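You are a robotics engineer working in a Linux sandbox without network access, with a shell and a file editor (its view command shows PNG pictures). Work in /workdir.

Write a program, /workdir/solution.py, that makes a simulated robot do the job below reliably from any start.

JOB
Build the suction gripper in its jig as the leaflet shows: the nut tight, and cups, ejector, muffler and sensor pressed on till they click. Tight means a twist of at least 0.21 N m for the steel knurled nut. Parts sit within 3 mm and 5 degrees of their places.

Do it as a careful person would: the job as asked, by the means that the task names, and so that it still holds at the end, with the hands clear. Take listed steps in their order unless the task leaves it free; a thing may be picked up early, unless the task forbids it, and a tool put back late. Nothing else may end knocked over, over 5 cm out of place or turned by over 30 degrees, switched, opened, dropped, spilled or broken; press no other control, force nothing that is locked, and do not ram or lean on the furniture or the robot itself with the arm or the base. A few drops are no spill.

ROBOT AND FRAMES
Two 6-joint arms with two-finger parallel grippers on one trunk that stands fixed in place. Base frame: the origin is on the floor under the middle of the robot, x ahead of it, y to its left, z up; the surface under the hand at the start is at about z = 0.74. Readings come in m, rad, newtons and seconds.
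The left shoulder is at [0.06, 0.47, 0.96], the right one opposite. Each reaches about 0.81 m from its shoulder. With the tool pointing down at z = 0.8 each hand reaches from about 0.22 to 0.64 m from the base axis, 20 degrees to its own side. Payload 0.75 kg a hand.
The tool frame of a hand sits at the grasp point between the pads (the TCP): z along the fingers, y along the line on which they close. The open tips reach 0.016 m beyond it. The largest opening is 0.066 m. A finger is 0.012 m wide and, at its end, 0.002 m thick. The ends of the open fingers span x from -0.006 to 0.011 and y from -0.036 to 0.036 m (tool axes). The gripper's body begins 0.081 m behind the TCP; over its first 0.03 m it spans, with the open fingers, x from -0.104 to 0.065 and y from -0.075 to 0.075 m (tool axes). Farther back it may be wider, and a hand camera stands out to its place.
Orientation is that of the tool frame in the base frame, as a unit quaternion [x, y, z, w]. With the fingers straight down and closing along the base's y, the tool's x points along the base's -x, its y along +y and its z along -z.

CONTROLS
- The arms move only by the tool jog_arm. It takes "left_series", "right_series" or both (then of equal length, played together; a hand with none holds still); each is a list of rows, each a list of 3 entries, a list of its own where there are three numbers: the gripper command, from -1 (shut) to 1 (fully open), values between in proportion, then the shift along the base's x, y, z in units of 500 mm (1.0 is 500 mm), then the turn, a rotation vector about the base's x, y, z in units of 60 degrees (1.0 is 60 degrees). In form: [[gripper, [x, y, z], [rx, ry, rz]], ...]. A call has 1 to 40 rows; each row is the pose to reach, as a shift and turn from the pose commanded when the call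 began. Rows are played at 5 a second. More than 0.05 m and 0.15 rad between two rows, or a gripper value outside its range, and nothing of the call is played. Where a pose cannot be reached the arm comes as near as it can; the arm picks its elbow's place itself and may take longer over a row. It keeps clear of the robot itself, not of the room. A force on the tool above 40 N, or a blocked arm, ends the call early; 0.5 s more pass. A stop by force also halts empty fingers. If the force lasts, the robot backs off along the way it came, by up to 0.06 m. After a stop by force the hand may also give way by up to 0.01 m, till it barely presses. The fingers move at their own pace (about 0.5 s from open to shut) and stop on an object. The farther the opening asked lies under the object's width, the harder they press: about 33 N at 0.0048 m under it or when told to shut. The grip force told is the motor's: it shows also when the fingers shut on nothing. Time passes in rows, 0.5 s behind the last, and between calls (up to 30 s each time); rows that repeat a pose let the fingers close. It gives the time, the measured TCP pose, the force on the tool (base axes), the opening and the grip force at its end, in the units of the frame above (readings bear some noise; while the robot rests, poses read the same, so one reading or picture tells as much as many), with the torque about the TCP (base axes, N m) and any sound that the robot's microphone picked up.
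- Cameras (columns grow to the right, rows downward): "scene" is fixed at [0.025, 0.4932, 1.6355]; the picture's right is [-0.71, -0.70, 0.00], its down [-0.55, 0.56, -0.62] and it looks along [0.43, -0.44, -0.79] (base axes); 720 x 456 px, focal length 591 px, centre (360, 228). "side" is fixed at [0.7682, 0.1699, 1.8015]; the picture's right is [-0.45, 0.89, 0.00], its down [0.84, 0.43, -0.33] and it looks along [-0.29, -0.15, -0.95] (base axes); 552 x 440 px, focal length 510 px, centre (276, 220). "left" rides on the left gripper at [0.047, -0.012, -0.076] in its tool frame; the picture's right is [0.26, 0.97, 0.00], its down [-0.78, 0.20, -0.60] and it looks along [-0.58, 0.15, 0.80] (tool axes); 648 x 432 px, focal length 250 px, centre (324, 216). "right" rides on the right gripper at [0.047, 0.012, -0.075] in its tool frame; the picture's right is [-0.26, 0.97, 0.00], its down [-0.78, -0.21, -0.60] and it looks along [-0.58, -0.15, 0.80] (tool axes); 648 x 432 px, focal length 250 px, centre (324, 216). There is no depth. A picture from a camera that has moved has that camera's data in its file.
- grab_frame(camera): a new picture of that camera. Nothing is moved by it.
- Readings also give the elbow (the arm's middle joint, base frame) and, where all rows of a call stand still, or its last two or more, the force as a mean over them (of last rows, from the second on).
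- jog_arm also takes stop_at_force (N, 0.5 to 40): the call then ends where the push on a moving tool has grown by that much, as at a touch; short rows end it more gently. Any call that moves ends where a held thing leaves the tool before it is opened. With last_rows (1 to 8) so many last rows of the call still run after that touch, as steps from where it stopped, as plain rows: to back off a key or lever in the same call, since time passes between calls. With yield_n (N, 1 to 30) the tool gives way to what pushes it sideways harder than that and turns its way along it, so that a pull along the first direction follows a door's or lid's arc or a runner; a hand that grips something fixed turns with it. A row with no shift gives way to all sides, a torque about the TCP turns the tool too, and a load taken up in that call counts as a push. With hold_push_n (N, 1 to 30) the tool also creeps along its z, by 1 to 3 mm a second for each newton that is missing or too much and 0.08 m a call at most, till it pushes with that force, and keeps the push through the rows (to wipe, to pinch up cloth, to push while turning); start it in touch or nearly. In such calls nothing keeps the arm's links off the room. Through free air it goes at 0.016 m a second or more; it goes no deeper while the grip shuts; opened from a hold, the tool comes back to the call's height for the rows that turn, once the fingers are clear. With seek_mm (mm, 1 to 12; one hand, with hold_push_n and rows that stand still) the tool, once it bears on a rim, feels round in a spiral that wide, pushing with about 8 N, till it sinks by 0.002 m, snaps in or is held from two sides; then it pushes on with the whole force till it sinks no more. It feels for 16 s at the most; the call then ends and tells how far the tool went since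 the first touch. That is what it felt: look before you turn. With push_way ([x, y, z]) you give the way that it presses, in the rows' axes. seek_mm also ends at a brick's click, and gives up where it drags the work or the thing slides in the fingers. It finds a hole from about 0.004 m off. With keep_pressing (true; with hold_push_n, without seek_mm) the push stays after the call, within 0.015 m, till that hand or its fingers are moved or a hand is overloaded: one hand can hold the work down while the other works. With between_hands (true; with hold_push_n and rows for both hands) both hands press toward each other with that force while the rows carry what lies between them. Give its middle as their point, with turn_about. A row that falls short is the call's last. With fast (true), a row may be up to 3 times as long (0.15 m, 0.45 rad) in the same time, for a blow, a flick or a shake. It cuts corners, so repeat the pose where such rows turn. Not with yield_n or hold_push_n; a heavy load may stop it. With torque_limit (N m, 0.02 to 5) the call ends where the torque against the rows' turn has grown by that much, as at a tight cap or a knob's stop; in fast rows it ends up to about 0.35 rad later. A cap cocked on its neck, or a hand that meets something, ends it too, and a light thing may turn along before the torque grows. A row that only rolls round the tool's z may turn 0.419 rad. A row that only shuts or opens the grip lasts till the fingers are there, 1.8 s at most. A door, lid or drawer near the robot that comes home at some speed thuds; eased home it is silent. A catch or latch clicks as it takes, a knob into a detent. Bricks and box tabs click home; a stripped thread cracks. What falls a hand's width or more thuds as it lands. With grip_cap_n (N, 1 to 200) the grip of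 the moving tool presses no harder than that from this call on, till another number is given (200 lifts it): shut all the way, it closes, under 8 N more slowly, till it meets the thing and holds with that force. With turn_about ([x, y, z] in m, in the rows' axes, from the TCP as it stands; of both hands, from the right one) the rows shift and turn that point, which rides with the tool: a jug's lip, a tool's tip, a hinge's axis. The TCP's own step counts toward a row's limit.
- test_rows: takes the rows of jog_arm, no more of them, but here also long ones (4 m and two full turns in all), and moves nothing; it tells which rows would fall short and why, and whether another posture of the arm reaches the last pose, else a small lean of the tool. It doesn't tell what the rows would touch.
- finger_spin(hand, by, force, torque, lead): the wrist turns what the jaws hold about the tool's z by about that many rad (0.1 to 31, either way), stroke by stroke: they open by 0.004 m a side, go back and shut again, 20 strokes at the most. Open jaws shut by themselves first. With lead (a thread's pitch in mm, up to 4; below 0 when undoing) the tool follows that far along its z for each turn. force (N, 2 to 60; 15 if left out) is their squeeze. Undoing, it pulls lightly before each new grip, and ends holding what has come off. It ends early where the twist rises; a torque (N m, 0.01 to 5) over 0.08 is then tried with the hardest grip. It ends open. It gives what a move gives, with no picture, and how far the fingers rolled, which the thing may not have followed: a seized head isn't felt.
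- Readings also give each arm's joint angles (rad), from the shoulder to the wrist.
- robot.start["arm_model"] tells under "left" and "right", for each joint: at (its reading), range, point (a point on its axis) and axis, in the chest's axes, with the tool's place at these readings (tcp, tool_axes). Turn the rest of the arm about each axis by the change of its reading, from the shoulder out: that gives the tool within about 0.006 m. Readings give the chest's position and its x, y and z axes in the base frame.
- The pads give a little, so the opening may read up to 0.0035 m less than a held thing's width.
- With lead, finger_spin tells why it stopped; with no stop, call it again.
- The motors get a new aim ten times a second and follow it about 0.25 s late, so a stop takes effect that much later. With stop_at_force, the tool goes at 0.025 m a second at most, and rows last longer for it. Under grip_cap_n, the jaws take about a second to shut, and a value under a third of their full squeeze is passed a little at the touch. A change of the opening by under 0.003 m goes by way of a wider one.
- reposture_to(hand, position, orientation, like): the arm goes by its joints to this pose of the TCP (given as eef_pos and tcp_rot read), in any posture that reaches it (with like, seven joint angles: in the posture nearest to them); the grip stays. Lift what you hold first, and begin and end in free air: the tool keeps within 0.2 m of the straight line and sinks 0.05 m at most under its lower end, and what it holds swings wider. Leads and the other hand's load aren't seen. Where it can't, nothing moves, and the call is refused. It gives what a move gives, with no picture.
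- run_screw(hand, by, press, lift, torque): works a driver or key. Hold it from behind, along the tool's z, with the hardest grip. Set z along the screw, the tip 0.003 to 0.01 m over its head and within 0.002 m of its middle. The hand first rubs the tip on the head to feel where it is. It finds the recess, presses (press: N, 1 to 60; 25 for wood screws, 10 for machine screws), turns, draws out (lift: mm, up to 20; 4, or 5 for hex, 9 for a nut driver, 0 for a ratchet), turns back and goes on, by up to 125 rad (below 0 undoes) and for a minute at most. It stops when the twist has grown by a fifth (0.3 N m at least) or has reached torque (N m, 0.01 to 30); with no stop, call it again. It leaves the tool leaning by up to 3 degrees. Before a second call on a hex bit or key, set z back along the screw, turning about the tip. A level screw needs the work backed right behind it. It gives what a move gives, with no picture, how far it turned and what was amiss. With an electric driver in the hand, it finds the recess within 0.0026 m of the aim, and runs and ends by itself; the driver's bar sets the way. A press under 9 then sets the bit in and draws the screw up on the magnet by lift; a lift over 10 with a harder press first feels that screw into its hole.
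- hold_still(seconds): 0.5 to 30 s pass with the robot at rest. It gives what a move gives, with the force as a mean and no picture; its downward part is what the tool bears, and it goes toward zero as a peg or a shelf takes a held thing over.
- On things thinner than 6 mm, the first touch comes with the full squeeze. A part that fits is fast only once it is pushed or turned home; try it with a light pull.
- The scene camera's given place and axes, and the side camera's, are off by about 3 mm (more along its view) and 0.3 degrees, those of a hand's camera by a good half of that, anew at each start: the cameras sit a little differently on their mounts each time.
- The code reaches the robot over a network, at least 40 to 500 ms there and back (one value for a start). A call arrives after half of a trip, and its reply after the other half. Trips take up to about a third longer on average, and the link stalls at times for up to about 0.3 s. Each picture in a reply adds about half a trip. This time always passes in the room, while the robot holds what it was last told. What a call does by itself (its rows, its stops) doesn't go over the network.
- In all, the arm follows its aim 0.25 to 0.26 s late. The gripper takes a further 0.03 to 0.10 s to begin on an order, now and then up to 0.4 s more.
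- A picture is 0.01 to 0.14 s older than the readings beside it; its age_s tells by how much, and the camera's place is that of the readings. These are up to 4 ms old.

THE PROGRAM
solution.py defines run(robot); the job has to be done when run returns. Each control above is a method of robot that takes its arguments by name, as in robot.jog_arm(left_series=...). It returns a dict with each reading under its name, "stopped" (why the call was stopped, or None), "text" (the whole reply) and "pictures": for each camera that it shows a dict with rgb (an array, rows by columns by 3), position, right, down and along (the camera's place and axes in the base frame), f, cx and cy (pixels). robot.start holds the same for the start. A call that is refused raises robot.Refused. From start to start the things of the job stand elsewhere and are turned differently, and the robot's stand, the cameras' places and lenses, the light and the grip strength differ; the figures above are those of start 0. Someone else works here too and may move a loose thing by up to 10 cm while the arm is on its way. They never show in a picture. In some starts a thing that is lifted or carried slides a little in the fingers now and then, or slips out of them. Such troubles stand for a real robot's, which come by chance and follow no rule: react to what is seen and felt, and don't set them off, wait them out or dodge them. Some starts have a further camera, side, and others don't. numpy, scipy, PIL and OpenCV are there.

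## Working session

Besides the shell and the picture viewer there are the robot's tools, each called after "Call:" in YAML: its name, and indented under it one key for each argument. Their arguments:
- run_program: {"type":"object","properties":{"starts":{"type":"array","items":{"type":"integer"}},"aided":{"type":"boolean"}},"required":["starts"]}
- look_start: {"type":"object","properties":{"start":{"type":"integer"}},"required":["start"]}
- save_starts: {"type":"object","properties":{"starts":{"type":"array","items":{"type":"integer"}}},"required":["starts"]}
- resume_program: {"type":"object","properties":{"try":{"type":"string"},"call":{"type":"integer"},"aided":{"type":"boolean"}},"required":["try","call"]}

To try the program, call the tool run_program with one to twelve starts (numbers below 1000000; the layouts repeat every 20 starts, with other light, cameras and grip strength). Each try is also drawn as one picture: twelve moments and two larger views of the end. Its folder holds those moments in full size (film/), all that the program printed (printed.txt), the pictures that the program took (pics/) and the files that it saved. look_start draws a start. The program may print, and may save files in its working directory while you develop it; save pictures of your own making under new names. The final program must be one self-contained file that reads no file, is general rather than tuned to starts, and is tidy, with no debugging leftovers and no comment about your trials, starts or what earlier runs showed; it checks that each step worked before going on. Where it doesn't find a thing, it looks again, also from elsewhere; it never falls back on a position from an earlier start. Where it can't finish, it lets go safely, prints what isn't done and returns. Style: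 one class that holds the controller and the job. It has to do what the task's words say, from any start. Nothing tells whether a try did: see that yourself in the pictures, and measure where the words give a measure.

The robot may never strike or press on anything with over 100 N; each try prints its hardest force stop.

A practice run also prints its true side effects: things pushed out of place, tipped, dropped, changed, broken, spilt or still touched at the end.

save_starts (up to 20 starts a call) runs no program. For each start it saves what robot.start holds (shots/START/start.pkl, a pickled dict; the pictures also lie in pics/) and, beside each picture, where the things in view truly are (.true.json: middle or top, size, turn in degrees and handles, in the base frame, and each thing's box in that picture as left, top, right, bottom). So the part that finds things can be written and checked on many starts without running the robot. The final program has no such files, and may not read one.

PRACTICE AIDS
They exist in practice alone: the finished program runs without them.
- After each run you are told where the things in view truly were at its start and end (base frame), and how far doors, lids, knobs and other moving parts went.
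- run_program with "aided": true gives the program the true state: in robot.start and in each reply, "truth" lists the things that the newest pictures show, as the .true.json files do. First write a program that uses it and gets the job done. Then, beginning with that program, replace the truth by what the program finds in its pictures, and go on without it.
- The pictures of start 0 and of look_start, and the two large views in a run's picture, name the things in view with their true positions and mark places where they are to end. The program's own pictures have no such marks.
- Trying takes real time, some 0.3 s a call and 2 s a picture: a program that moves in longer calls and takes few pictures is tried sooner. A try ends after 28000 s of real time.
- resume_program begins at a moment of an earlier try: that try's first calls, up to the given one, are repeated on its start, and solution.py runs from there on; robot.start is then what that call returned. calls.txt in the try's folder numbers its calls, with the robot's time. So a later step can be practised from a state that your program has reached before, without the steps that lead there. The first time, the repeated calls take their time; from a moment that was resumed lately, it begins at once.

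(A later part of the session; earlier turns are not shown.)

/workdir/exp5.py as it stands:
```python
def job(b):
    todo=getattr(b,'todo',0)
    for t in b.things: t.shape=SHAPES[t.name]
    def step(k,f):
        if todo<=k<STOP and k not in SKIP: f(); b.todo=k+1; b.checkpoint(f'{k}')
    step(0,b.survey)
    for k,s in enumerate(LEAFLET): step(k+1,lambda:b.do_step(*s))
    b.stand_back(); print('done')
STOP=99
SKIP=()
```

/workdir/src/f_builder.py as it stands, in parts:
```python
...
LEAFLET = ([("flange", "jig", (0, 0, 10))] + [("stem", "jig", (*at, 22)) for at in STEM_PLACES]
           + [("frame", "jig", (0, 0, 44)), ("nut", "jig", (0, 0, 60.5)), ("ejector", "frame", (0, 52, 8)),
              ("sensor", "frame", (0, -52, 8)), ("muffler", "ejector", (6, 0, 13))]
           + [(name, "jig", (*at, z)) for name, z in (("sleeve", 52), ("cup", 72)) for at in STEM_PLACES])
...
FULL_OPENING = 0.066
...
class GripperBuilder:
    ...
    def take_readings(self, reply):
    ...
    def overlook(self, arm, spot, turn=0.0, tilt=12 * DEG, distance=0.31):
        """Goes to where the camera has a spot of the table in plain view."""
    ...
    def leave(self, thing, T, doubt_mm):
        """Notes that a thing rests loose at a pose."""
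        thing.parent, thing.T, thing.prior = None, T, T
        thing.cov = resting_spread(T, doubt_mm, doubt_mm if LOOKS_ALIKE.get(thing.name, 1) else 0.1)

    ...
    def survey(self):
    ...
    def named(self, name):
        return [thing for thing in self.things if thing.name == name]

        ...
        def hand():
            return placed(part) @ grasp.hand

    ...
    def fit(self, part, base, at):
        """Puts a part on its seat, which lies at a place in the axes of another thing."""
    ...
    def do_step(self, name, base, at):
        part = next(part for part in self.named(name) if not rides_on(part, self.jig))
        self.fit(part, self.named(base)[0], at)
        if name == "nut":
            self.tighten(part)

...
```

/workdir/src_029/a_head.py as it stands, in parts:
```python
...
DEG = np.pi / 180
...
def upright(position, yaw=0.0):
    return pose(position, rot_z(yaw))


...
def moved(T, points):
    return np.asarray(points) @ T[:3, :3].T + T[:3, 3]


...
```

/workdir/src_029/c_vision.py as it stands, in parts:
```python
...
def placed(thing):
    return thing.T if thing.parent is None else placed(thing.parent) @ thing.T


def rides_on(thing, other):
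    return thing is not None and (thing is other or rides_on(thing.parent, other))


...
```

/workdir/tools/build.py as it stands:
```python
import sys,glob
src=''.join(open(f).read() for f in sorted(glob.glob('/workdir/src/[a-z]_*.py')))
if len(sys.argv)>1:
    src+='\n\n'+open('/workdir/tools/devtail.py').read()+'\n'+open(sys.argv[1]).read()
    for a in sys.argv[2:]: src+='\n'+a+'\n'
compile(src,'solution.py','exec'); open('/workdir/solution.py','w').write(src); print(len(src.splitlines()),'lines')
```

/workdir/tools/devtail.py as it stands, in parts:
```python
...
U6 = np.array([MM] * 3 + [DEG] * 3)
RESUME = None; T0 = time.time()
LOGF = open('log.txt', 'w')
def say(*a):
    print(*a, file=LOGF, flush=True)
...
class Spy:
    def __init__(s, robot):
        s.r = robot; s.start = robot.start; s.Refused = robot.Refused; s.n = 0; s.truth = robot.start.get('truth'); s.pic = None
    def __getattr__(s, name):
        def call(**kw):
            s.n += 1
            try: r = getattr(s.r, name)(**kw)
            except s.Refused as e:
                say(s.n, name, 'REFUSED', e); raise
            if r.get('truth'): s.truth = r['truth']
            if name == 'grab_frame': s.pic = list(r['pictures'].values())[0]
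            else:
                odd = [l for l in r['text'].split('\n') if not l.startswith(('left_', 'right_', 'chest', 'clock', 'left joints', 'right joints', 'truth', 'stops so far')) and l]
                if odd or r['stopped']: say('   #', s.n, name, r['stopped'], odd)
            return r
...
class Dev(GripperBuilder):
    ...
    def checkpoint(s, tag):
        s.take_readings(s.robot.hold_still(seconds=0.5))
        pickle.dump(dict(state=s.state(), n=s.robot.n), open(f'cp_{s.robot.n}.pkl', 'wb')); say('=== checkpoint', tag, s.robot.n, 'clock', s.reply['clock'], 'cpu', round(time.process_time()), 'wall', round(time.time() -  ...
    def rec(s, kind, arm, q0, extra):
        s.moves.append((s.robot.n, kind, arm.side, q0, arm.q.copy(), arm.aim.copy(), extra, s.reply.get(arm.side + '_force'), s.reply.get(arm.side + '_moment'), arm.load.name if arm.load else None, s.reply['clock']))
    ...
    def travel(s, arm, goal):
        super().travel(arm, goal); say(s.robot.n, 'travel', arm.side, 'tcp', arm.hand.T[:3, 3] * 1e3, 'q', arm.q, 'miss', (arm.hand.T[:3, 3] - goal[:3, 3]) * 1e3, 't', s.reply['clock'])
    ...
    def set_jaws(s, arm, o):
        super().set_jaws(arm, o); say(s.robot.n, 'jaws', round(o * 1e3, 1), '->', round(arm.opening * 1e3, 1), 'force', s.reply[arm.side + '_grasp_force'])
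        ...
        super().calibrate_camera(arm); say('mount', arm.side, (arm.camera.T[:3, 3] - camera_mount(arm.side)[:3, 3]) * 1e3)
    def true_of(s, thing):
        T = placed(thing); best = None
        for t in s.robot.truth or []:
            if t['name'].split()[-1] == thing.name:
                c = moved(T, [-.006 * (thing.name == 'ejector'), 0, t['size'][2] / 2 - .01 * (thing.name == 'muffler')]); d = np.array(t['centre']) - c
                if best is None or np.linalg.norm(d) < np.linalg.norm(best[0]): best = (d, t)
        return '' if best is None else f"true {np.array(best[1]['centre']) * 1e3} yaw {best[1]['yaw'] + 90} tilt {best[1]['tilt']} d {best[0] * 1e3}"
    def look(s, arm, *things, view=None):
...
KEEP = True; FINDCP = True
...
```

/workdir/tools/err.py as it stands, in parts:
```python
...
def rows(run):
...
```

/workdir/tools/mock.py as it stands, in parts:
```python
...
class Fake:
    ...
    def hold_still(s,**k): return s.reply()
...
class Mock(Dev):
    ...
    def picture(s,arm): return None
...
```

```bash
cd /workdir && python3 - <<'EOF'
p='tools/devtail.py'; s=open(p).read()
s=s.replace('''            s.n += 1
            try: r = getattr(s.r, name)(**kw)
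''','''            s.n += 1; injected = False
            if name == 'jog_arm' and s.inject:
                key = [k for k in kw if k.endswith('_series')][0]; rows = kw[key]
                if s.inject(key.split('_')[0], rows):
                    k = int(s.rng.integers(2, len(rows) - 2)); injected = True
                    kw[key] = rows[:k] + [[1.0, r[1], r[2]] for r in rows[k:k + 3]]
            try: r = getattr(s.r, name)(**kw)
''').replace('''            if r.get('truth'): s.truth = r['truth']
''','''            if r.get('truth'): s.truth = r['truth']
            if injected: r = dict(r, stopped='injected', text=r['text'] + '\\ninjected: left the tool')
''').replace("s.pic = None\n","s.pic = None; s.inject = None\n        s.rng = np.random.default_rng(int(abs(sum(robot.start['pictures']['left']['rgb'][::37, ::41].ravel().astype(int)))) + SEED if 'pictures' in robot.start and 'left' in robot.start['pictures'] else SEED)\n").replace("RESUME = None;","RESUME = None; SEED = 0;")
open(p,'w').write(s)
EOF
cat > exp6.py <<'EOF'
class Skip(Exception): pass
def job(b):
    rng=b.robot.rng; b.survey(); late=rng.random()<0.55
    if late:
        for s in LEAFLET[:6]: b.do_step(*s)
        b.checkpoint('frame on')
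        steps=[LEAFLET[k] for k in rng.permutation([6,7+rng.integers(2),9,10+rng.integers(2),12+rng.integers(2),14+rng.integers(2),16+rng.integers(2)])]
    else: steps=[LEAFLET[k] for k in list(rng.permutation([0,1,2,3,4,14,10]))+[5]]
    real=b.find_again
    def lost(part):
        if not b.dropped: return real(part)
        arm=b.dropper; b.take_readings(b.robot.hold_still(seconds=2)); at=placed(part)[:3,3]; rec=dict(name=part.name,index=[k for k,t in enumerate(b.things) if t is part][0],drop=placed(part),views=[],offset=b.offset)
        b.things=[t for t in b.things if t is not part]
        def shot(arm,spot,*a):
            b.overlook(arm,spot,*a); view=b.picture(arm); pic=b.robot.pic; b.look(arm,view=view)
            rec['views'].append(dict(pic=pic,hand=arm.hand.T,cov=arm.hand.cov,camera=arm.camera.T,opening=arm.opening,truth=b.robot.truth,n=b.robot.n))
        shot(arm,at)
        known=[t for t in b.robot.truth if t['name'].split()[-1]==part.name]
        others=[placed(t)[:2,3] for t in b.named(part.name)]+b.gone.get(part.name,[])
        known=[t for t in known if all(np.linalg.norm(np.array(t['centre'][:2])-b.offset[:2]-o)>0.016 for o in others)]
        if known:
            t=min(known,key=lambda t:np.linalg.norm(np.array(t['centre'])-at)); spot=np.array(t['centre'])-b.offset; rec['true']=t; b.gone.setdefault(part.name,[]).append(spot[:2])
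        else: spot=at
        say('note dropped',part.name,'from',at*1e3,'to',spot*1e3,'tilt',t['tilt'] if known else '?','call',b.robot.n)
        for turn in (-30,30): shot(arm,spot,turn*DEG,20*DEG,0.21)
        rec['things']=b.things; rec['jig']=b.jig; pickle.dump(rec,open(f'drop_{b.robot.n}.pkl','wb'))
        raise Skip
    b.find_again=lost; b.gone={}; b.offset=np.zeros(3)
    def inject(side,rows):
        arm=getattr(b,side)
        if arm.load and rows[0][0]==-1 and len(rows)>=9 and b.travelling and rng.random()<0.6:
            b.dropped=True; b.dropper=arm; return True
    b.robot.inject=inject; travel=b.travel; b.travelling=False
    def trav(arm,goal):
        b.travelling=True
        try: travel(arm,goal)
        finally: b.travelling=False
    b.travel=trav
    def land(arm,*a):
        b.dropped=True; b.dropper=arm; part=arm.load; arm.load=None; b.set_jaws(arm,FULL_OPENING); b.leave(part,placed(part),5); raise RuntimeError('x')
    b.land=land
    for name,base,at in steps:
        b.dropped=False
        part=next(p for p in b.named(name) if not rides_on(p,b.jig))
        ts=[np.array(t['centre'])-moved(placed(p),[0,0,t['size'][2]/2]) for p in b.things if p.name in ('stem','cup','sleeve','flange','nut') for t in robot_truth if t['name'].split()[-1]==p.name]
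        ts=[d for d in ts if np.linalg.norm(d)<0.03]; b.offset=np.median(ts,axis=0)*[1,1,0]*0 if ts else np.zeros(3)
        if base=='ejector': base,at='frame',(6,52,21)
        try: b.fit(part,b.named(base)[0],at)
        except Skip: pass
        except RuntimeError as e:
            say('note trouble',name,e)
            if any(a.load for a in b.arms): return
    print('done')
robot_truth=[]
FINDCP=False; KEEP=False
EOF
python3 tools/build.py exp6.py && python3 tools/build.py exp5.py && python3 tools/mock.py runs/025_start3/cp_44.pkl | tail -5; python3 tools/build.py exp6.py
```

```text
1884 lines
1839 lines
route left cup 0.3 final tilt [14.01 14.  ] heading [ -9.87 -43.66] to [481.53 122.68 812.  ] cpu 0.1
note insert cup left True tries 1 end [ -9.1  -0.8 -15.1] lean 2.4 call 492
note release cup True 
=== 18 495 clock 1154 cpu 26
done
1884 lines
```

```bash
cd /workdir && python3 - <<'EOF'
p='tools/devtail.py'; s=open(p).read()
s=s.replace('''    def true_of(s, thing):
''','''    def survey(s):
        super().survey(); s.to_mine = np.eye(4); pairs = []
        for t in s.robot.start.get('truth') or []:
            c = [placed(p)[:3, 3] for p in s.named(t['name'].split()[-1])]
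            if c: pairs.append((np.array(t['centre']), min(c, key=lambda p: np.hypot(*(p - t['centre'])[:2]))))
        if len(pairs) > 3:
            from scipy.optimize import least_squares
            A, B = np.array(pairs).transpose(1, 0, 2); f = lambda x: upright((x[0], x[1], 0), x[2])
            r = least_squares(lambda x: (moved(f(x), A) - B)[:, :2].ravel(), np.zeros(3), loss='cauchy', f_scale=0.01); r = least_squares(lambda x: (moved(f(x), A) - B)[:, :2].ravel(), r.x, loss='cauchy', f_scale=0.003)
            s.to_mine = f(r.x); say('to_mine', r.x * 1e3, np.median(np.abs(r.fun)) * 1e3)
    def true_of(s, thing):
''')
s=s.replace("d = np.array(t['centre']) - c\n","d = moved(getattr(s, 'to_mine', np.eye(4)), t['centre']) - c\n")
s=s.replace('''f"true {np.array(best[1]['centre']) * 1e3} yaw''','''f"true {moved(getattr(s, 'to_mine', np.eye(4)), best[1]['centre']) * 1e3} yaw''')
open(p,'w').write(s)
p='exp6.py'; s=open(p).read()
s=s.replace("np.array(t['centre'][:2])-b.offset[:2]-o","moved(b.to_mine,t['centre'])[:2]-o").replace(">0.016",">0.008").replace("spot=np.array(t['centre'])-b.offset;","spot=moved(b.to_mine,t['centre']); rec['spot']=spot;").replace("offset=b.offset","to_mine=b.to_mine")
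a=s.index("        ts=[np.array"); b=s.index("        if base=='ejector'"); s=s[:a]+s[b:]
open(p,'w').write(s)
EOF
python3 tools/build.py exp6.py
```

```text
1892 lines
```

Call:
run_program:
  starts: [0,1,2,3,5,7,9,14,15,16,17,18]
  aided: true

```text
start 0: the program ran to its end; ended at 563 s after 282 calls; force stops 0; side effects: none; picture: runs/030_start0/film.png
truly, at the start (base frame, m): round tool flange middle [0.415, -0.173, 0.767], turned -69.0 degrees; orange gripper frame middle [0.606, -0.197, 0.761], turned -93.0 degrees; steel cup stem middle [0.594, 0.439, 0.779], turned -90.0 degrees; red spring sleeve middle [0.534, 0.439, 0.758], turned -90.0 degrees; steel cup stem middle [0.595, 0.384, 0.779], turned -90.0 degrees; red spring sleeve middle [0.535, 0.384, 0.758], turned -90.0 degrees; steel cup stem middle [0.595, 0.329, 0.779], turned -90.0 degrees; red spring sleeve middle [0.535, 0.329, 0.758], turned -90.0 degrees; steel cup stem middle [0.596, 0.274, 0.779], turned -90.0 degrees; red spring sleeve middle [0.536, 0.274, 0.758], turned -90.0 degrees; blue suction cup middle [0.474, 0.438, 0.764], turned -90.0 degrees; blue suction cup middle [0.475, 0.383, 0.764], turned -90.0 degrees; blue suction cup middle [0.475, 0.328, 0.764], turned -90.0 degrees; blue suction cup middle [0.476, 0.273, 0.764], turned -90.0 degrees; steel knurled nut middle [0.403, -0.247, 0.747], turned -90.0 degrees; black vacuum ejector middle [0.464, -0.295, 0.752], turned -112.0 degrees
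truly, at the end (base frame, m): round tool flange middle [0.409, -0.093, 0.767], turned -10.0 degrees; orange gripper frame middle [0.539, 0.02, 0.779], turned -98.0 degrees; steel cup stem middle [0.384, 0.04, 0.748], turned 167.0 degrees; red spring sleeve middle [0.534, 0.439, 0.758], turned -89.0 degrees; steel cup stem middle [0.621, -0.065, 0.758], turned 101.0 degrees; red spring sleeve middle [0.535, 0.384, 0.758], turned -89.0 degrees; steel cup stem middle [0.518, 0.129, 0.758], turned 176.0 degrees; red spring sleeve middle [0.535, 0.329, 0.758], turned -89.0 degrees; steel cup stem middle [0.489, 0.226, 0.747], turned 123.0 degrees; red spring sleeve middle [0.508, -0.035, 0.76], turned -130.0 degrees; blue suction cup middle [0.474, 0.439, 0.764], turned -89.0 degrees; blue suction cup middle [0.475, 0.384, 0.764], turned -89.0 degrees; blue suction cup middle [0.475, 0.329, 0.764], turned -89.0 degrees; blue suction cup middle [0.462, -0.111, 0.754], turned 107.0 degrees; steel knurled nut middle [0.403, -0.247, 0.747], turned -90.0 degrees; black vacuum ejector middle [0.464, -0.295, 0.752], turned -112.0 degrees
done
calls 282

start 1: the program ran to its end; ended at 840 s after 384 calls; force stops 0; side effects: none; picture: runs/030_start1/film.png
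truly, at the start (base frame, m): round tool flange middle [0.401, -0.138, 0.767], turned -86.0 degrees; orange gripper frame middle [0.625, -0.195, 0.761], turned -100.0 degrees; steel cup stem middle [0.563, 0.404, 0.779], turned -91.0 degrees; red spring sleeve middle [0.503, 0.405, 0.758], turned -91.0 degrees; steel cup stem middle [0.561, 0.349, 0.779], turned -91.0 degrees; red spring sleeve middle [0.501, 0.35, 0.758], turned -91.0 degrees; steel cup stem middle [0.56, 0.294, 0.779], turned -91.0 degrees; red spring sleeve middle [0.5, 0.295, 0.758], turned -91.0 degrees; steel cup stem middle [0.558, 0.239, 0.779], turned -91.0 degrees; red spring sleeve middle [0.498, 0.24, 0.758], turned -91.0 degrees; blue suction cup middle [0.443, 0.407, 0.764], turned -91.0 degrees; blue suction cup middle [0.441, 0.352, 0.764], turned -91.0 degrees; blue suction cup middle [0.44, 0.297, 0.764], turned -91.0 degrees; blue suction cup middle [0.439, 0.242, 0.764], turned -91.0 degrees; steel knurled nut middle [0.403, -0.248, 0.747], turned -81.0 degrees; black vacuum ejector middle [0.431, -0.309, 0.752], turned -128.0 degrees
truly, at the end (base frame, m): round tool flange middle [0.401, -0.137, 0.767], turned -87.0 degrees; orange gripper frame middle [0.521, -0.001, 0.773], turned -80.0 degrees; steel cup stem middle [0.429, -0.067, 0.748], turned -142.0 degrees; red spring sleeve middle [0.502, 0.406, 0.758], turned -92.0 degrees; steel cup stem middle [0.519, 0.207, 0.756], turned -21.0 degrees; red spring sleeve middle [0.5, 0.351, 0.758], turned -92.0 degrees; steel cup stem middle [0.521, 0.18, 0.747], turned 41.0 degrees; red spring sleeve middle [0.499, 0.296, 0.758], turned -92.0 degrees; steel cup stem middle [0.547, -0.116, 0.751], turned 141.0 degrees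; red spring sleeve middle [0.45, 0.196, 0.749], turned 51.0 degrees; blue suction cup middle [0.442, 0.407, 0.764], turned -92.0 degrees; blue suction cup middle [0.44, 0.352, 0.764], turned -92.0 degrees; blue suction cup middle [0.439, 0.297, 0.764], turned -92.0 degrees; blue suction cup middle [0.375, 0.004, 0.754], turned -153.0 degrees; steel knurled nut middle [0.403, -0.248, 0.747], turned -81.0 degrees; black vacuum ejector middle [0.431, -0.309, 0.752], turned -128.0 degrees
done
calls 384

start 2: the program ran to its end; ended at 513 s after 253 calls; force stops 0; side effects: none; picture: runs/030_start2/film.png
truly, at the start (base frame, m): round tool flange middle [0.398, -0.037, 0.767], turned -101.0 degrees; orange gripper frame middle [0.606, -0.246, 0.761], turned -89.0 degrees; steel cup stem middle [0.631, 0.381, 0.779], turned -119.0 degrees; red spring sleeve middle [0.579, 0.41, 0.758], turned -119.0 degrees; steel cup stem middle [0.604, 0.333, 0.779], turned -119.0 degrees; red spring sleeve middle [0.552, 0.362, 0.758], turned -119.0 degrees; steel cup stem middle [0.577, 0.285, 0.779], turned -119.0 degrees; red spring sleeve middle [0.525, 0.315, 0.758], turned -119.0 degrees; steel cup stem middle [0.55, 0.237, 0.779], turned -119.0 degrees; red spring sleeve middle [0.498, 0.267, 0.758], turned -119.0 degrees; blue suction cup middle [0.527, 0.44, 0.764], turned -119.0 degrees; blue suction cup middle [0.5, 0.392, 0.764], turned -119.0 degrees; blue suction cup middle [0.472, 0.344, 0.764], turned -119.0 degrees; blue suction cup middle [0.445, 0.296, 0.764], turned -119.0 degrees; steel knurled nut middle [0.423, -0.158, 0.747], turned -109.0 degrees; black vacuum ejector middle [0.438, -0.271, 0.752], turned -61.0 degrees
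truly, at the end (base frame, m): round tool flange middle [0.472, 0.048, 0.777], turned -98.0 degrees; orange gripper frame middle [0.607, -0.246, 0.761], turned -88.0 degrees; steel cup stem middle [0.472, 0.162, 0.748], turned -95.0 degrees; red spring sleeve middle [0.578, 0.411, 0.758], turned -120.0 degrees; steel cup stem middle [0.4, 0.116, 0.748], turned -41.0 degrees; red spring sleeve middle [0.551, 0.363, 0.758], turned -120.0 degrees; steel cup stem middle [0.531, 0.095, 0.758], turned -115.0 degrees; red spring sleeve middle [0.524, 0.315, 0.758], turned -120.0 degrees; steel cup stem middle [0.361, 0.128, 0.747], turned -141.0 degrees; red spring sleeve middle [0.489, -0.028, 0.76], turned -126.0 degrees; blue suction cup middle [0.526, 0.44, 0.764], turned -120.0 degrees; blue suction cup middle [0.499, 0.393, 0.764], turned -120.0 degrees; blue suction cup middle [0.471, 0.345, 0.764], turned -120.0 degrees; blue suction cup middle [0.549, -0.207, 0.754], turned -158.0 degrees; steel knurled nut middle [0.423, -0.158, 0.747], turned -110.0 degrees; black vacuum ejector middle [0.438, -0.271, 0.752], turned -61.0 degrees
done
calls 253

start 3: the program ran to its end; ended at 796 s after 403 calls; force stops 0; side effects: none; picture: runs/030_start3/film.png
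truly, at the start (base frame, m): round tool flange middle [0.399, -0.139, 0.767], turned -58.0 degrees; orange gripper frame middle [0.63, -0.214, 0.761], turned -75.0 degrees; steel cup stem middle [0.53, 0.381, 0.779], turned -86.0 degrees; red spring sleeve middle [0.471, 0.378, 0.758], turned -86.0 degrees; steel cup stem middle [0.534, 0.327, 0.779], turned -86.0 degrees; red spring sleeve middle [0.474, 0.323, 0.758], turned -86.0 degrees; steel cup stem middle [0.538, 0.272, 0.779], turned -86.0 degrees; red spring sleeve middle [0.478, 0.268, 0.758], turned -86.0 degrees; steel cup stem middle [0.541, 0.217, 0.779], turned -86.0 degrees; red spring sleeve middle [0.481, 0.213, 0.758], turned -86.0 degrees; blue suction cup middle [0.411, 0.374, 0.764], turned -86.0 degrees; blue suction cup middle [0.414, 0.319, 0.764], turned -86.0 degrees; blue suction cup middle [0.418, 0.264, 0.764], turned -86.0 degrees; blue suction cup middle [0.421, 0.209, 0.764], turned -86.0 degrees; steel knurled nut middle [0.489, -0.233, 0.747], turned -94.0 degrees; black vacuum ejector middle [0.378, -0.301, 0.752], turned -67.0 degrees
truly, at the end (base frame, m): round tool flange middle [0.535, 0.03, 0.777], turned 0.0 degrees; orange gripper frame middle [0.535, 0.03, 0.791], turned -90.0 degrees; steel cup stem middle [0.487, 0.12, 0.793], turned -124.0 degrees; red spring sleeve middle [0.47, 0.378, 0.758], turned -86.0 degrees; steel cup stem middle [0.583, 0.12, 0.793], turned -105.0 degrees; red spring sleeve middle [0.474, 0.323, 0.758], turned -86.0 degrees; steel cup stem middle [0.504, -0.06, 0.793], turned -135.0 degrees; red spring sleeve middle [0.468, 0.196, 0.758], turned -96.0 degrees; steel cup stem middle [0.566, -0.06, 0.793], turned -134.0 degrees;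 red spring sleeve middle [0.481, 0.213, 0.758], turned -86.0 degrees; blue suction cup middle [0.41, 0.374, 0.764], turned -86.0 degrees; blue suction cup middle [0.414, 0.319, 0.764], turned -86.0 degrees; blue suction cup middle [0.548, 0.17, 0.755], turned -65.0 degrees; blue suction cup middle [0.443, 0.151, 0.756], turned 121.0 degrees; steel knurled nut middle [0.489, -0.231, 0.747], turned -94.0 degrees; black vacuum ejector middle [0.378, -0.301, 0.752], turned -67.0 degrees
done
calls 403

start 5: the program ran to its end; ended at 4394 s after 1821 calls; force stops 0; side effects: none; picture: runs/030_start5/film.png
truly, at the start (base frame, m): round tool flange middle [0.374, -0.103, 0.767], turned -92.0 degrees; orange gripper frame middle [0.617, -0.193, 0.761], turned -89.0 degrees; steel cup stem middle [0.55, 0.368, 0.779], turned -96.0 degrees; red spring sleeve middle [0.49, 0.374, 0.758], turned -96.0 degrees; steel cup stem middle [0.545, 0.314, 0.779], turned -96.0 degrees; red spring sleeve middle [0.485, 0.32, 0.758], turned -96.0 degrees; steel cup stem middle [0.539, 0.259, 0.779], turned -96.0 degrees; red spring sleeve middle [0.479, 0.265, 0.758], turned -96.0 degrees; steel cup stem middle [0.534, 0.204, 0.779], turned -96.0 degrees; red spring sleeve middle [0.474, 0.21, 0.758], turned -96.0 degrees; blue suction cup middle [0.431, 0.38, 0.764], turned -96.0 degrees; blue suction cup middle [0.425, 0.326, 0.764], turned -96.0 degrees; blue suction cup middle [0.42, 0.271, 0.764], turned -96.0 degrees; blue suction cup middle [0.414, 0.216, 0.764], turned -96.0 degrees; steel knurled nut middle [0.501, -0.204, 0.747], turned -97.0 degrees; black vacuum ejector middle [0.457, -0.273, 0.752], turned -90.0 degrees
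truly, at the end (base frame, m): round tool flange middle [0.535, 0.03, 0.777], turned -90.0 degrees; orange gripper frame middle [0.534, 0.029, 0.791], turned -90.0 degrees; steel cup stem middle [0.487, 0.12, 0.793], turned -121.0 degrees; red spring sleeve middle [0.49, 0.374, 0.758], turned -96.0 degrees; steel cup stem middle [0.583, 0.12, 0.793], turned -109.0 degrees; red spring sleeve middle [0.485, 0.32, 0.758], turned -96.0 degrees; steel cup stem middle [0.504, -0.06, 0.793], turned -135.0 degrees; red spring sleeve middle [0.466, 0.164, 0.749], turned 97.0 degrees; steel cup stem middle [0.566, -0.06, 0.793], turned -134.0 degrees; red spring sleeve middle [0.3, 0.024, 0.749], turned -155.0 degrees; blue suction cup middle [0.431, 0.38, 0.764], turned -96.0 degrees; blue suction cup middle [0.425, 0.326, 0.764], turned -96.0 degrees; blue suction cup middle [0.245, 0.193, 0.756], turned -125.0 degrees; blue suction cup middle [0.397, 0.026, 0.756], turned -111.0 degrees; steel knurled nut middle [0.502, -0.204, 0.747], turned -97.0 degrees; black vacuum ejector middle [0.457, -0.273, 0.752], turned -90.0 degrees
done
calls 1821

start 7: the program ran to its end; ended at 781 s after 383 calls; force stops 0; side effects: none; picture: runs/030_start7/film.png
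truly, at the start (base frame, m): round tool flange middle [0.42, -0.123, 0.767], turned -57.0 degrees; orange gripper frame middle [0.622, -0.192, 0.761], turned -95.0 degrees; steel cup stem middle [0.556, 0.423, 0.779], turned -69.0 degrees; red spring sleeve middle [0.499, 0.401, 0.758], turned -69.0 degrees; steel cup stem middle [0.575, 0.371, 0.779], turned -69.0 degrees; red spring sleeve middle [0.519, 0.35, 0.758], turned -69.0 degrees; steel cup stem middle [0.594, 0.32, 0.779], turned -69.0 degrees; red spring sleeve middle [0.538, 0.298, 0.758], turned -69.0 degrees; steel cup stem middle [0.614, 0.268, 0.779], turned -69.0 degrees; red spring sleeve middle [0.558, 0.247, 0.758], turned -69.0 degrees; blue suction cup middle [0.443, 0.38, 0.764], turned -69.0 degrees; blue suction cup middle [0.463, 0.329, 0.764], turned -69.0 degrees; blue suction cup middle [0.482, 0.277, 0.764], turned -69.0 degrees; blue suction cup middle [0.502, 0.226, 0.764], turned -69.0 degrees; steel knurled nut middle [0.458, -0.21, 0.747], turned -91.0 degrees; black vacuum ejector middle [0.381, -0.23, 0.752], turned -83.0 degrees
truly, at the end (base frame, m): round tool flange middle [0.535, 0.03, 0.777], turned 0.0 degrees; orange gripper frame middle [0.534, 0.029, 0.791], turned -90.0 degrees; steel cup stem middle [0.486, 0.12, 0.793], turned -105.0 degrees; red spring sleeve middle [0.498, 0.402, 0.758], turned -70.0 degrees; steel cup stem middle [0.583, 0.12, 0.793], turned -90.0 degrees; red spring sleeve middle [0.517, 0.351, 0.758], turned -70.0 degrees; steel cup stem middle [0.504, -0.06, 0.793], turned -122.0 degrees; red spring sleeve middle [0.276, 0.306, 0.749], turned -129.0 degrees; steel cup stem middle [0.566, -0.06, 0.793], turned -135.0 degrees; red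 spring sleeve middle [0.461, 0.093, 0.76], turned -91.0 degrees; blue suction cup middle [0.441, 0.381, 0.764], turned -70.0 degrees; blue suction cup middle [0.46, 0.33, 0.764], turned -70.0 degrees; blue suction cup middle [0.444, 0.128, 0.756], turned -90.0 degrees; blue suction cup middle [0.526, 0.194, 0.756], turned -166.0 degrees; steel knurled nut middle [0.492, -0.2, 0.748], turned -55.0 degrees; black vacuum ejector middle [0.396, -0.122, 0.752], turned -87.0 degrees
done
calls 383

start 9: the program ran to its end; ended at 807 s after 413 calls; force stops 0; side effects: none; picture: runs/030_start9/film.png
truly, at the start (base frame, m): round tool flange middle [0.401, -0.111, 0.767], turned -86.0 degrees; orange gripper frame middle [0.645, -0.187, 0.761], turned -84.0 degrees; steel cup stem middle [0.623, 0.379, 0.779], turned -120.0 degrees; red spring sleeve middle [0.571, 0.409, 0.758], turned -120.0 degrees; steel cup stem middle [0.595, 0.331, 0.779], turned -120.0 degrees; red spring sleeve middle [0.543, 0.361, 0.758], turned -120.0 degrees; steel cup stem middle [0.568, 0.284, 0.779], turned -120.0 degrees; red spring sleeve middle [0.516, 0.313, 0.758], turned -120.0 degrees; steel cup stem middle [0.54, 0.236, 0.779], turned -120.0 degrees; red spring sleeve middle [0.488, 0.266, 0.758], turned -120.0 degrees; blue suction cup middle [0.519, 0.439, 0.764], turned -120.0 degrees; blue suction cup middle [0.491, 0.391, 0.764], turned -120.0 degrees; blue suction cup middle [0.464, 0.343, 0.764], turned -120.0 degrees; blue suction cup middle [0.436, 0.296, 0.764], turned -120.0 degrees; steel knurled nut middle [0.47, -0.142, 0.747], turned -95.0 degrees; black vacuum ejector middle [0.491, -0.294, 0.752], turned -89.0 degrees
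truly, at the end (base frame, m): round tool flange middle [0.535, 0.03, 0.777], turned -90.0 degrees; orange gripper frame middle [0.534, 0.029, 0.791], turned -90.0 degrees; steel cup stem middle [0.487, 0.12, 0.793], turned -149.0 degrees; red spring sleeve middle [0.57, 0.409, 0.758], turned -120.0 degrees; steel cup stem middle [0.583, 0.12, 0.793], turned -135.0 degrees; red spring sleeve middle [0.543, 0.361, 0.758], turned -120.0 degrees; steel cup stem middle [0.504, -0.06, 0.793], turned -180.0 degrees; red spring sleeve middle [0.444, 0.16, 0.75], turned -33.0 degrees; steel cup stem middle [0.566, -0.06, 0.793], turned -165.0 degrees; red spring sleeve middle [0.443, 0.107, 0.75], turned -137.0 degrees; blue suction cup middle [0.518, 0.439, 0.764], turned -120.0 degrees; blue suction cup middle [0.49, 0.391, 0.764], turned -120.0 degrees; blue suction cup middle [0.352, 0.198, 0.756], turned -123.0 degrees; blue suction cup middle [0.44, 0.19, 0.756], turned -132.0 degrees; steel knurled nut middle [0.465, -0.145, 0.747], turned -94.0 degrees; black vacuum ejector middle [0.377, -0.001, 0.752], turned -81.0 degrees
done
calls 413

start 14: the program ran to its end; ended at 972 s after 431 calls; force stops 0; side effects: none; picture: runs/030_start14/film.png
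truly, at the start (base frame, m): round tool flange middle [0.487, -0.164, 0.767], turned -86.0 degrees; orange gripper frame middle [0.619, -0.215, 0.761], turned -75.0 degrees; steel cup stem middle [0.45, 0.375, 0.779], turned -68.0 degrees; red spring sleeve middle [0.395, 0.353, 0.758], turned -68.0 degrees; steel cup stem middle [0.471, 0.324, 0.779], turned -68.0 degrees; red spring sleeve middle [0.415, 0.302, 0.758], turned -68.0 degrees; steel cup stem middle [0.491, 0.273, 0.779], turned -68.0 degrees; red spring sleeve middle [0.436, 0.251, 0.758], turned -68.0 degrees; steel cup stem middle [0.512, 0.222, 0.779], turned -68.0 degrees; red spring sleeve middle [0.456, 0.2, 0.758], turned -68.0 degrees; blue suction cup middle [0.339, 0.331, 0.764], turned -68.0 degrees; blue suction cup middle [0.359, 0.28, 0.764], turned -68.0 degrees; blue suction cup middle [0.38, 0.229, 0.764], turned -68.0 degrees; blue suction cup middle [0.401, 0.178, 0.764], turned -68.0 degrees; steel knurled nut middle [0.385, -0.231, 0.747], turned -91.0 degrees; black vacuum ejector middle [0.386, -0.284, 0.752], turned -71.0 degrees
truly, at the end (base frame, m): round tool flange middle [0.535, 0.03, 0.777], turned 180.0 degrees; orange gripper frame middle [0.534, 0.03, 0.791], turned -90.0 degrees; steel cup stem middle [0.487, 0.12, 0.793], turned -105.0 degrees; red spring sleeve middle [0.393, 0.354, 0.758], turned -69.0 degrees; steel cup stem middle [0.583, 0.12, 0.793], turned -90.0 degrees; red spring sleeve middle [0.413, 0.303, 0.758], turned -69.0 degrees; steel cup stem middle [0.504, -0.06, 0.793], turned -109.0 degrees; red spring sleeve middle [0.419, 0.1, 0.75], turned -82.0 degrees; steel cup stem middle [0.566, -0.06, 0.793], turned -102.0 degrees; red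 spring sleeve middle [0.56, 0.133, 0.802], turned -63.0 degrees; blue suction cup middle [0.337, 0.332, 0.764], turned -69.0 degrees; blue suction cup middle [0.357, 0.281, 0.764], turned -68.0 degrees; blue suction cup middle [0.376, 0.23, 0.764], turned -68.0 degrees; blue suction cup middle [0.39, 0.052, 0.754], turned -35.0 degrees; steel knurled nut middle [0.437, 0.008, 0.747], turned -56.0 degrees; black vacuum ejector middle [0.381, -0.038, 0.752], turned 96.0 degrees
done
calls 431

start 15: the program ran to its end; ended at 495 s after 245 calls; force stops 0; side effects: none; picture: runs/030_start15/film.png
truly, at the start (base frame, m): round tool flange middle [0.364, -0.115, 0.767], turned -57.0 degrees; orange gripper frame middle [0.62, -0.24, 0.761], turned -107.0 degrees; steel cup stem middle [0.644, 0.372, 0.779], turned -122.0 degrees; red spring sleeve middle [0.593, 0.404, 0.758], turned -122.0 degrees; steel cup stem middle [0.615, 0.325, 0.779], turned -122.0 degrees; red spring sleeve middle [0.564, 0.357, 0.758], turned -122.0 degrees; steel cup stem middle [0.586, 0.278, 0.779], turned -122.0 degrees; red spring sleeve middle [0.535, 0.31, 0.758], turned -122.0 degrees; steel cup stem middle [0.557, 0.232, 0.779], turned -122.0 degrees; red spring sleeve middle [0.506, 0.263, 0.758], turned -122.0 degrees; blue suction cup middle [0.542, 0.435, 0.764], turned -122.0 degrees; blue suction cup middle [0.513, 0.388, 0.764], turned -122.0 degrees; blue suction cup middle [0.484, 0.342, 0.764], turned -122.0 degrees; blue suction cup middle [0.455, 0.295, 0.764], turned -122.0 degrees; steel knurled nut middle [0.467, -0.224, 0.747], turned -64.0 degrees; black vacuum ejector middle [0.367, -0.226, 0.752], turned -66.0 degrees
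truly, at the end (base frame, m): round tool flange middle [0.463, 0.038, 0.777], turned -30.0 degrees; orange gripper frame middle [0.523, 0.081, 0.768], turned -95.0 degrees; steel cup stem middle [0.366, 0.163, 0.748], turned -111.0 degrees; red spring sleeve middle [0.591, 0.404, 0.758], turned -122.0 degrees; steel cup stem middle [0.507, -0.008, 0.758], turned -69.0 degrees; red spring sleeve middle [0.562, 0.358, 0.758], turned -122.0 degrees; steel cup stem middle [0.536, 0.064, 0.757], turned 96.0 degrees; red spring sleeve middle [0.532, 0.311, 0.758], turned -122.0 degrees; steel cup stem middle [0.53, 0.191, 0.747], turned 20.0 degrees; red spring sleeve middle [0.4, -0.209, 0.749], turned 122.0 degrees; blue suction cup middle [0.54, 0.436, 0.764], turned -122.0 degrees; blue suction cup middle [0.511, 0.39, 0.764], turned -122.0 degrees; blue suction cup middle [0.482, 0.343, 0.764], turned -122.0 degrees; blue suction cup middle [0.452, 0.297, 0.764], turned -123.0 degrees; steel knurled nut middle [0.467, -0.224, 0.747], turned -64.0 degrees; black vacuum ejector middle [0.367, -0.226, 0.752], turned -66.0 degrees
done
calls 245

start 16: the program ran to its end; ended at 517 s after 220 calls; force stops 0; side effects: none; picture: runs/030_start16/film.png
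truly, at the start (base frame, m): round tool flange middle [0.488, -0.16, 0.767], turned -56.0 degrees; orange gripper frame middle [0.653, -0.212, 0.761], turned -91.0 degrees; steel cup stem middle [0.53, 0.435, 0.779], turned -61.0 degrees; red spring sleeve middle [0.477, 0.406, 0.758], turned -61.0 degrees; steel cup stem middle [0.556, 0.387, 0.779], turned -61.0 degrees; red spring sleeve middle [0.504, 0.358, 0.758], turned -61.0 degrees; steel cup stem middle [0.583, 0.339, 0.779], turned -61.0 degrees; red spring sleeve middle [0.53, 0.31, 0.758], turned -61.0 degrees; steel cup stem middle [0.61, 0.291, 0.779], turned -61.0 degrees; red spring sleeve middle [0.557, 0.262, 0.758], turned -61.0 degrees; blue suction cup middle [0.425, 0.377, 0.764], turned -61.0 degrees; blue suction cup middle [0.451, 0.329, 0.764], turned -61.0 degrees; blue suction cup middle [0.478, 0.281, 0.764], turned -61.0 degrees; blue suction cup middle [0.505, 0.233, 0.764], turned -61.0 degrees; steel knurled nut middle [0.542, -0.278, 0.747], turned -67.0 degrees; black vacuum ejector middle [0.471, -0.273, 0.752], turned -65.0 degrees
truly, at the end (base frame, m): round tool flange middle [0.291, -0.16, 0.767], turned 33.0 degrees; orange gripper frame middle [0.605, -0.045, 0.761], turned -81.0 degrees; steel cup stem middle [0.564, 0.161, 0.754], turned 21.0 degrees; red spring sleeve middle [0.477, 0.407, 0.758], turned -61.0 degrees; steel cup stem middle [0.531, 0.234, 0.779], turned -80.0 degrees; red spring sleeve middle [0.503, 0.358, 0.758], turned -61.0 degrees; steel cup stem middle [0.582, 0.34, 0.779], turned -62.0 degrees; red spring sleeve middle [0.53, 0.31, 0.758], turned -61.0 degrees; steel cup stem middle [0.319, -0.031, 0.748], turned -163.0 degrees; red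 spring sleeve middle [0.402, 0.012, 0.75], turned -101.0 degrees; blue suction cup middle [0.424, 0.378, 0.764], turned -61.0 degrees; blue suction cup middle [0.45, 0.33, 0.764], turned -61.0 degrees; blue suction cup middle [0.477, 0.282, 0.764], turned -61.0 degrees; blue suction cup middle [0.492, -0.358, 0.754], turned -168.0 degrees; steel knurled nut middle [0.542, -0.278, 0.747], turned -67.0 degrees; black vacuum ejector middle [0.471, -0.273, 0.752], turned -65.0 degrees
done
calls 220

start 17: the program ran to its end; ended at 608 s after 243 calls; force stops 0; side effects: none; picture: runs/030_start17/film.png
truly, at the start (base frame, m): round tool flange middle [0.394, -0.04, 0.767], turned -58.0 degrees; orange gripper frame middle [0.623, -0.233, 0.761], turned -86.0 degrees; steel cup stem middle [0.499, 0.445, 0.779], turned -65.0 degrees; red spring sleeve middle [0.445, 0.42, 0.758], turned -65.0 degrees; steel cup stem middle [0.522, 0.395, 0.779], turned -65.0 degrees; red spring sleeve middle [0.468, 0.37, 0.758], turned -65.0 degrees; steel cup stem middle [0.545, 0.345, 0.779], turned -65.0 degrees; red spring sleeve middle [0.491, 0.32, 0.758], turned -65.0 degrees; steel cup stem middle [0.568, 0.295, 0.779], turned -65.0 degrees; red spring sleeve middle [0.514, 0.27, 0.758], turned -65.0 degrees; blue suction cup middle [0.39, 0.395, 0.764], turned -65.0 degrees; blue suction cup middle [0.413, 0.345, 0.764], turned -65.0 degrees; blue suction cup middle [0.436, 0.295, 0.764], turned -65.0 degrees; blue suction cup middle [0.459, 0.245, 0.764], turned -65.0 degrees; steel knurled nut middle [0.511, -0.253, 0.747], turned -129.0 degrees; black vacuum ejector middle [0.441, -0.208, 0.752], turned -112.0 degrees
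truly, at the end (base frame, m): round tool flange middle [0.562, 0.096, 0.77], turned -96.0 degrees; orange gripper frame middle [0.623, -0.233, 0.761], turned -86.0 degrees; steel cup stem middle [0.499, 0.445, 0.779], turned -65.0 degrees; red spring sleeve middle [0.445, 0.42, 0.758], turned -65.0 degrees; steel cup stem middle [0.522, 0.395, 0.779], turned -65.0 degrees; red spring sleeve middle [0.468, 0.37, 0.758], turned -65.0 degrees; steel cup stem middle [0.545, 0.345, 0.779], turned -65.0 degrees; red spring sleeve middle [0.491, 0.32, 0.758], turned -65.0 degrees; steel cup stem middle [0.568, 0.295, 0.779], turned -65.0 degrees; red spring sleeve middle [0.514, 0.27, 0.758], turned -65.0 degrees; blue suction cup middle [0.39, 0.395, 0.764], turned -65.0 degrees; blue suction cup middle [0.413, 0.345, 0.764], turned -65.0 degrees; blue suction cup middle [0.436, 0.295, 0.764], turned -65.0 degrees; blue suction cup middle [0.459, 0.245, 0.764], turned -65.0 degrees; steel knurled nut middle [0.511, -0.253, 0.747], turned -129.0 degrees; black vacuum ejector middle [0.441, -0.208, 0.752], turned -112.0 degrees
d(base)[0], at)
    ~~~~~~~~^^^^^^^^^^^^^^^^^^^^^^^^^^^^^^^
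  File "solution.py", line 1613, in fit
    raise RuntimeError(f"the {part.name} would not go on")
RuntimeError: the flange would not go on

calls 243

start 18: the program ran to its end; ended at 973 s after 412 calls; force stops 0; side effects: none; picture: runs/030_start18/film.png
truly, at the start (base frame, m): round tool flange middle [0.496, -0.161, 0.767], turned -90.0 degrees; orange gripper frame middle [0.636, -0.181, 0.761], turned -91.0 degrees; steel cup stem middle [0.587, 0.46, 0.779], turned -75.0 degrees; red spring sleeve middle [0.529, 0.445, 0.758], turned -75.0 degrees; steel cup stem middle [0.601, 0.407, 0.779], turned -75.0 degrees; red spring sleeve middle [0.543, 0.391, 0.758], turned -75.0 degrees; steel cup stem middle [0.615, 0.354, 0.779], turned -75.0 degrees; red spring sleeve middle [0.557, 0.338, 0.758], turned -75.0 degrees; steel cup stem middle [0.63, 0.301, 0.779], turned -75.0 degrees; red spring sleeve middle [0.572, 0.285, 0.758], turned -75.0 degrees; blue suction cup middle [0.471, 0.429, 0.764], turned -75.0 degrees; blue suction cup middle [0.485, 0.376, 0.764], turned -75.0 degrees; blue suction cup middle [0.5, 0.323, 0.764], turned -75.0 degrees; blue suction cup middle [0.514, 0.27, 0.764], turned -75.0 degrees; steel knurled nut middle [0.399, -0.222, 0.747], turned -106.0 degrees; black vacuum ejector middle [0.473, -0.315, 0.752], turned -107.0 degrees
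truly, at the end (base frame, m): round tool flange middle [0.535, 0.03, 0.777], turned -90.0 degrees; orange gripper frame middle [0.535, 0.03, 0.791], turned -90.0 degrees; steel cup stem middle [0.487, 0.12, 0.793], turned -120.0 degrees; red spring sleeve middle [0.527, 0.445, 0.758], turned -75.0 degrees; steel cup stem middle [0.583, 0.12, 0.793], turned -105.0 degrees; red spring sleeve middle [0.542, 0.392, 0.758], turned -75.0 degrees; steel cup stem middle [0.504, -0.06, 0.793], turned -135.0 degrees; red spring sleeve middle [0.605, 0.183, 0.749], turned 63.0 degrees; steel cup stem middle [0.566, -0.06, 0.793], turned -135.0 degrees; red spring sleeve middle [0.442, 0.1, 0.749], turned 118.0 degrees; blue suction cup middle [0.469, 0.429, 0.764], turned -75.0 degrees; blue suction cup middle [0.484, 0.376, 0.764], turned -75.0 degrees; blue suction cup middle [0.498, 0.174, 0.756], turned -97.0 degrees; blue suction cup middle [0.316, 0.083, 0.756], turned -76.0 degrees; steel knurled nut middle [0.483, -0.025, 0.757], turned -21.0 degrees; black vacuum ejector middle [0.39, -0.008, 0.752], turned -94.0 degrees
done
calls 412
```

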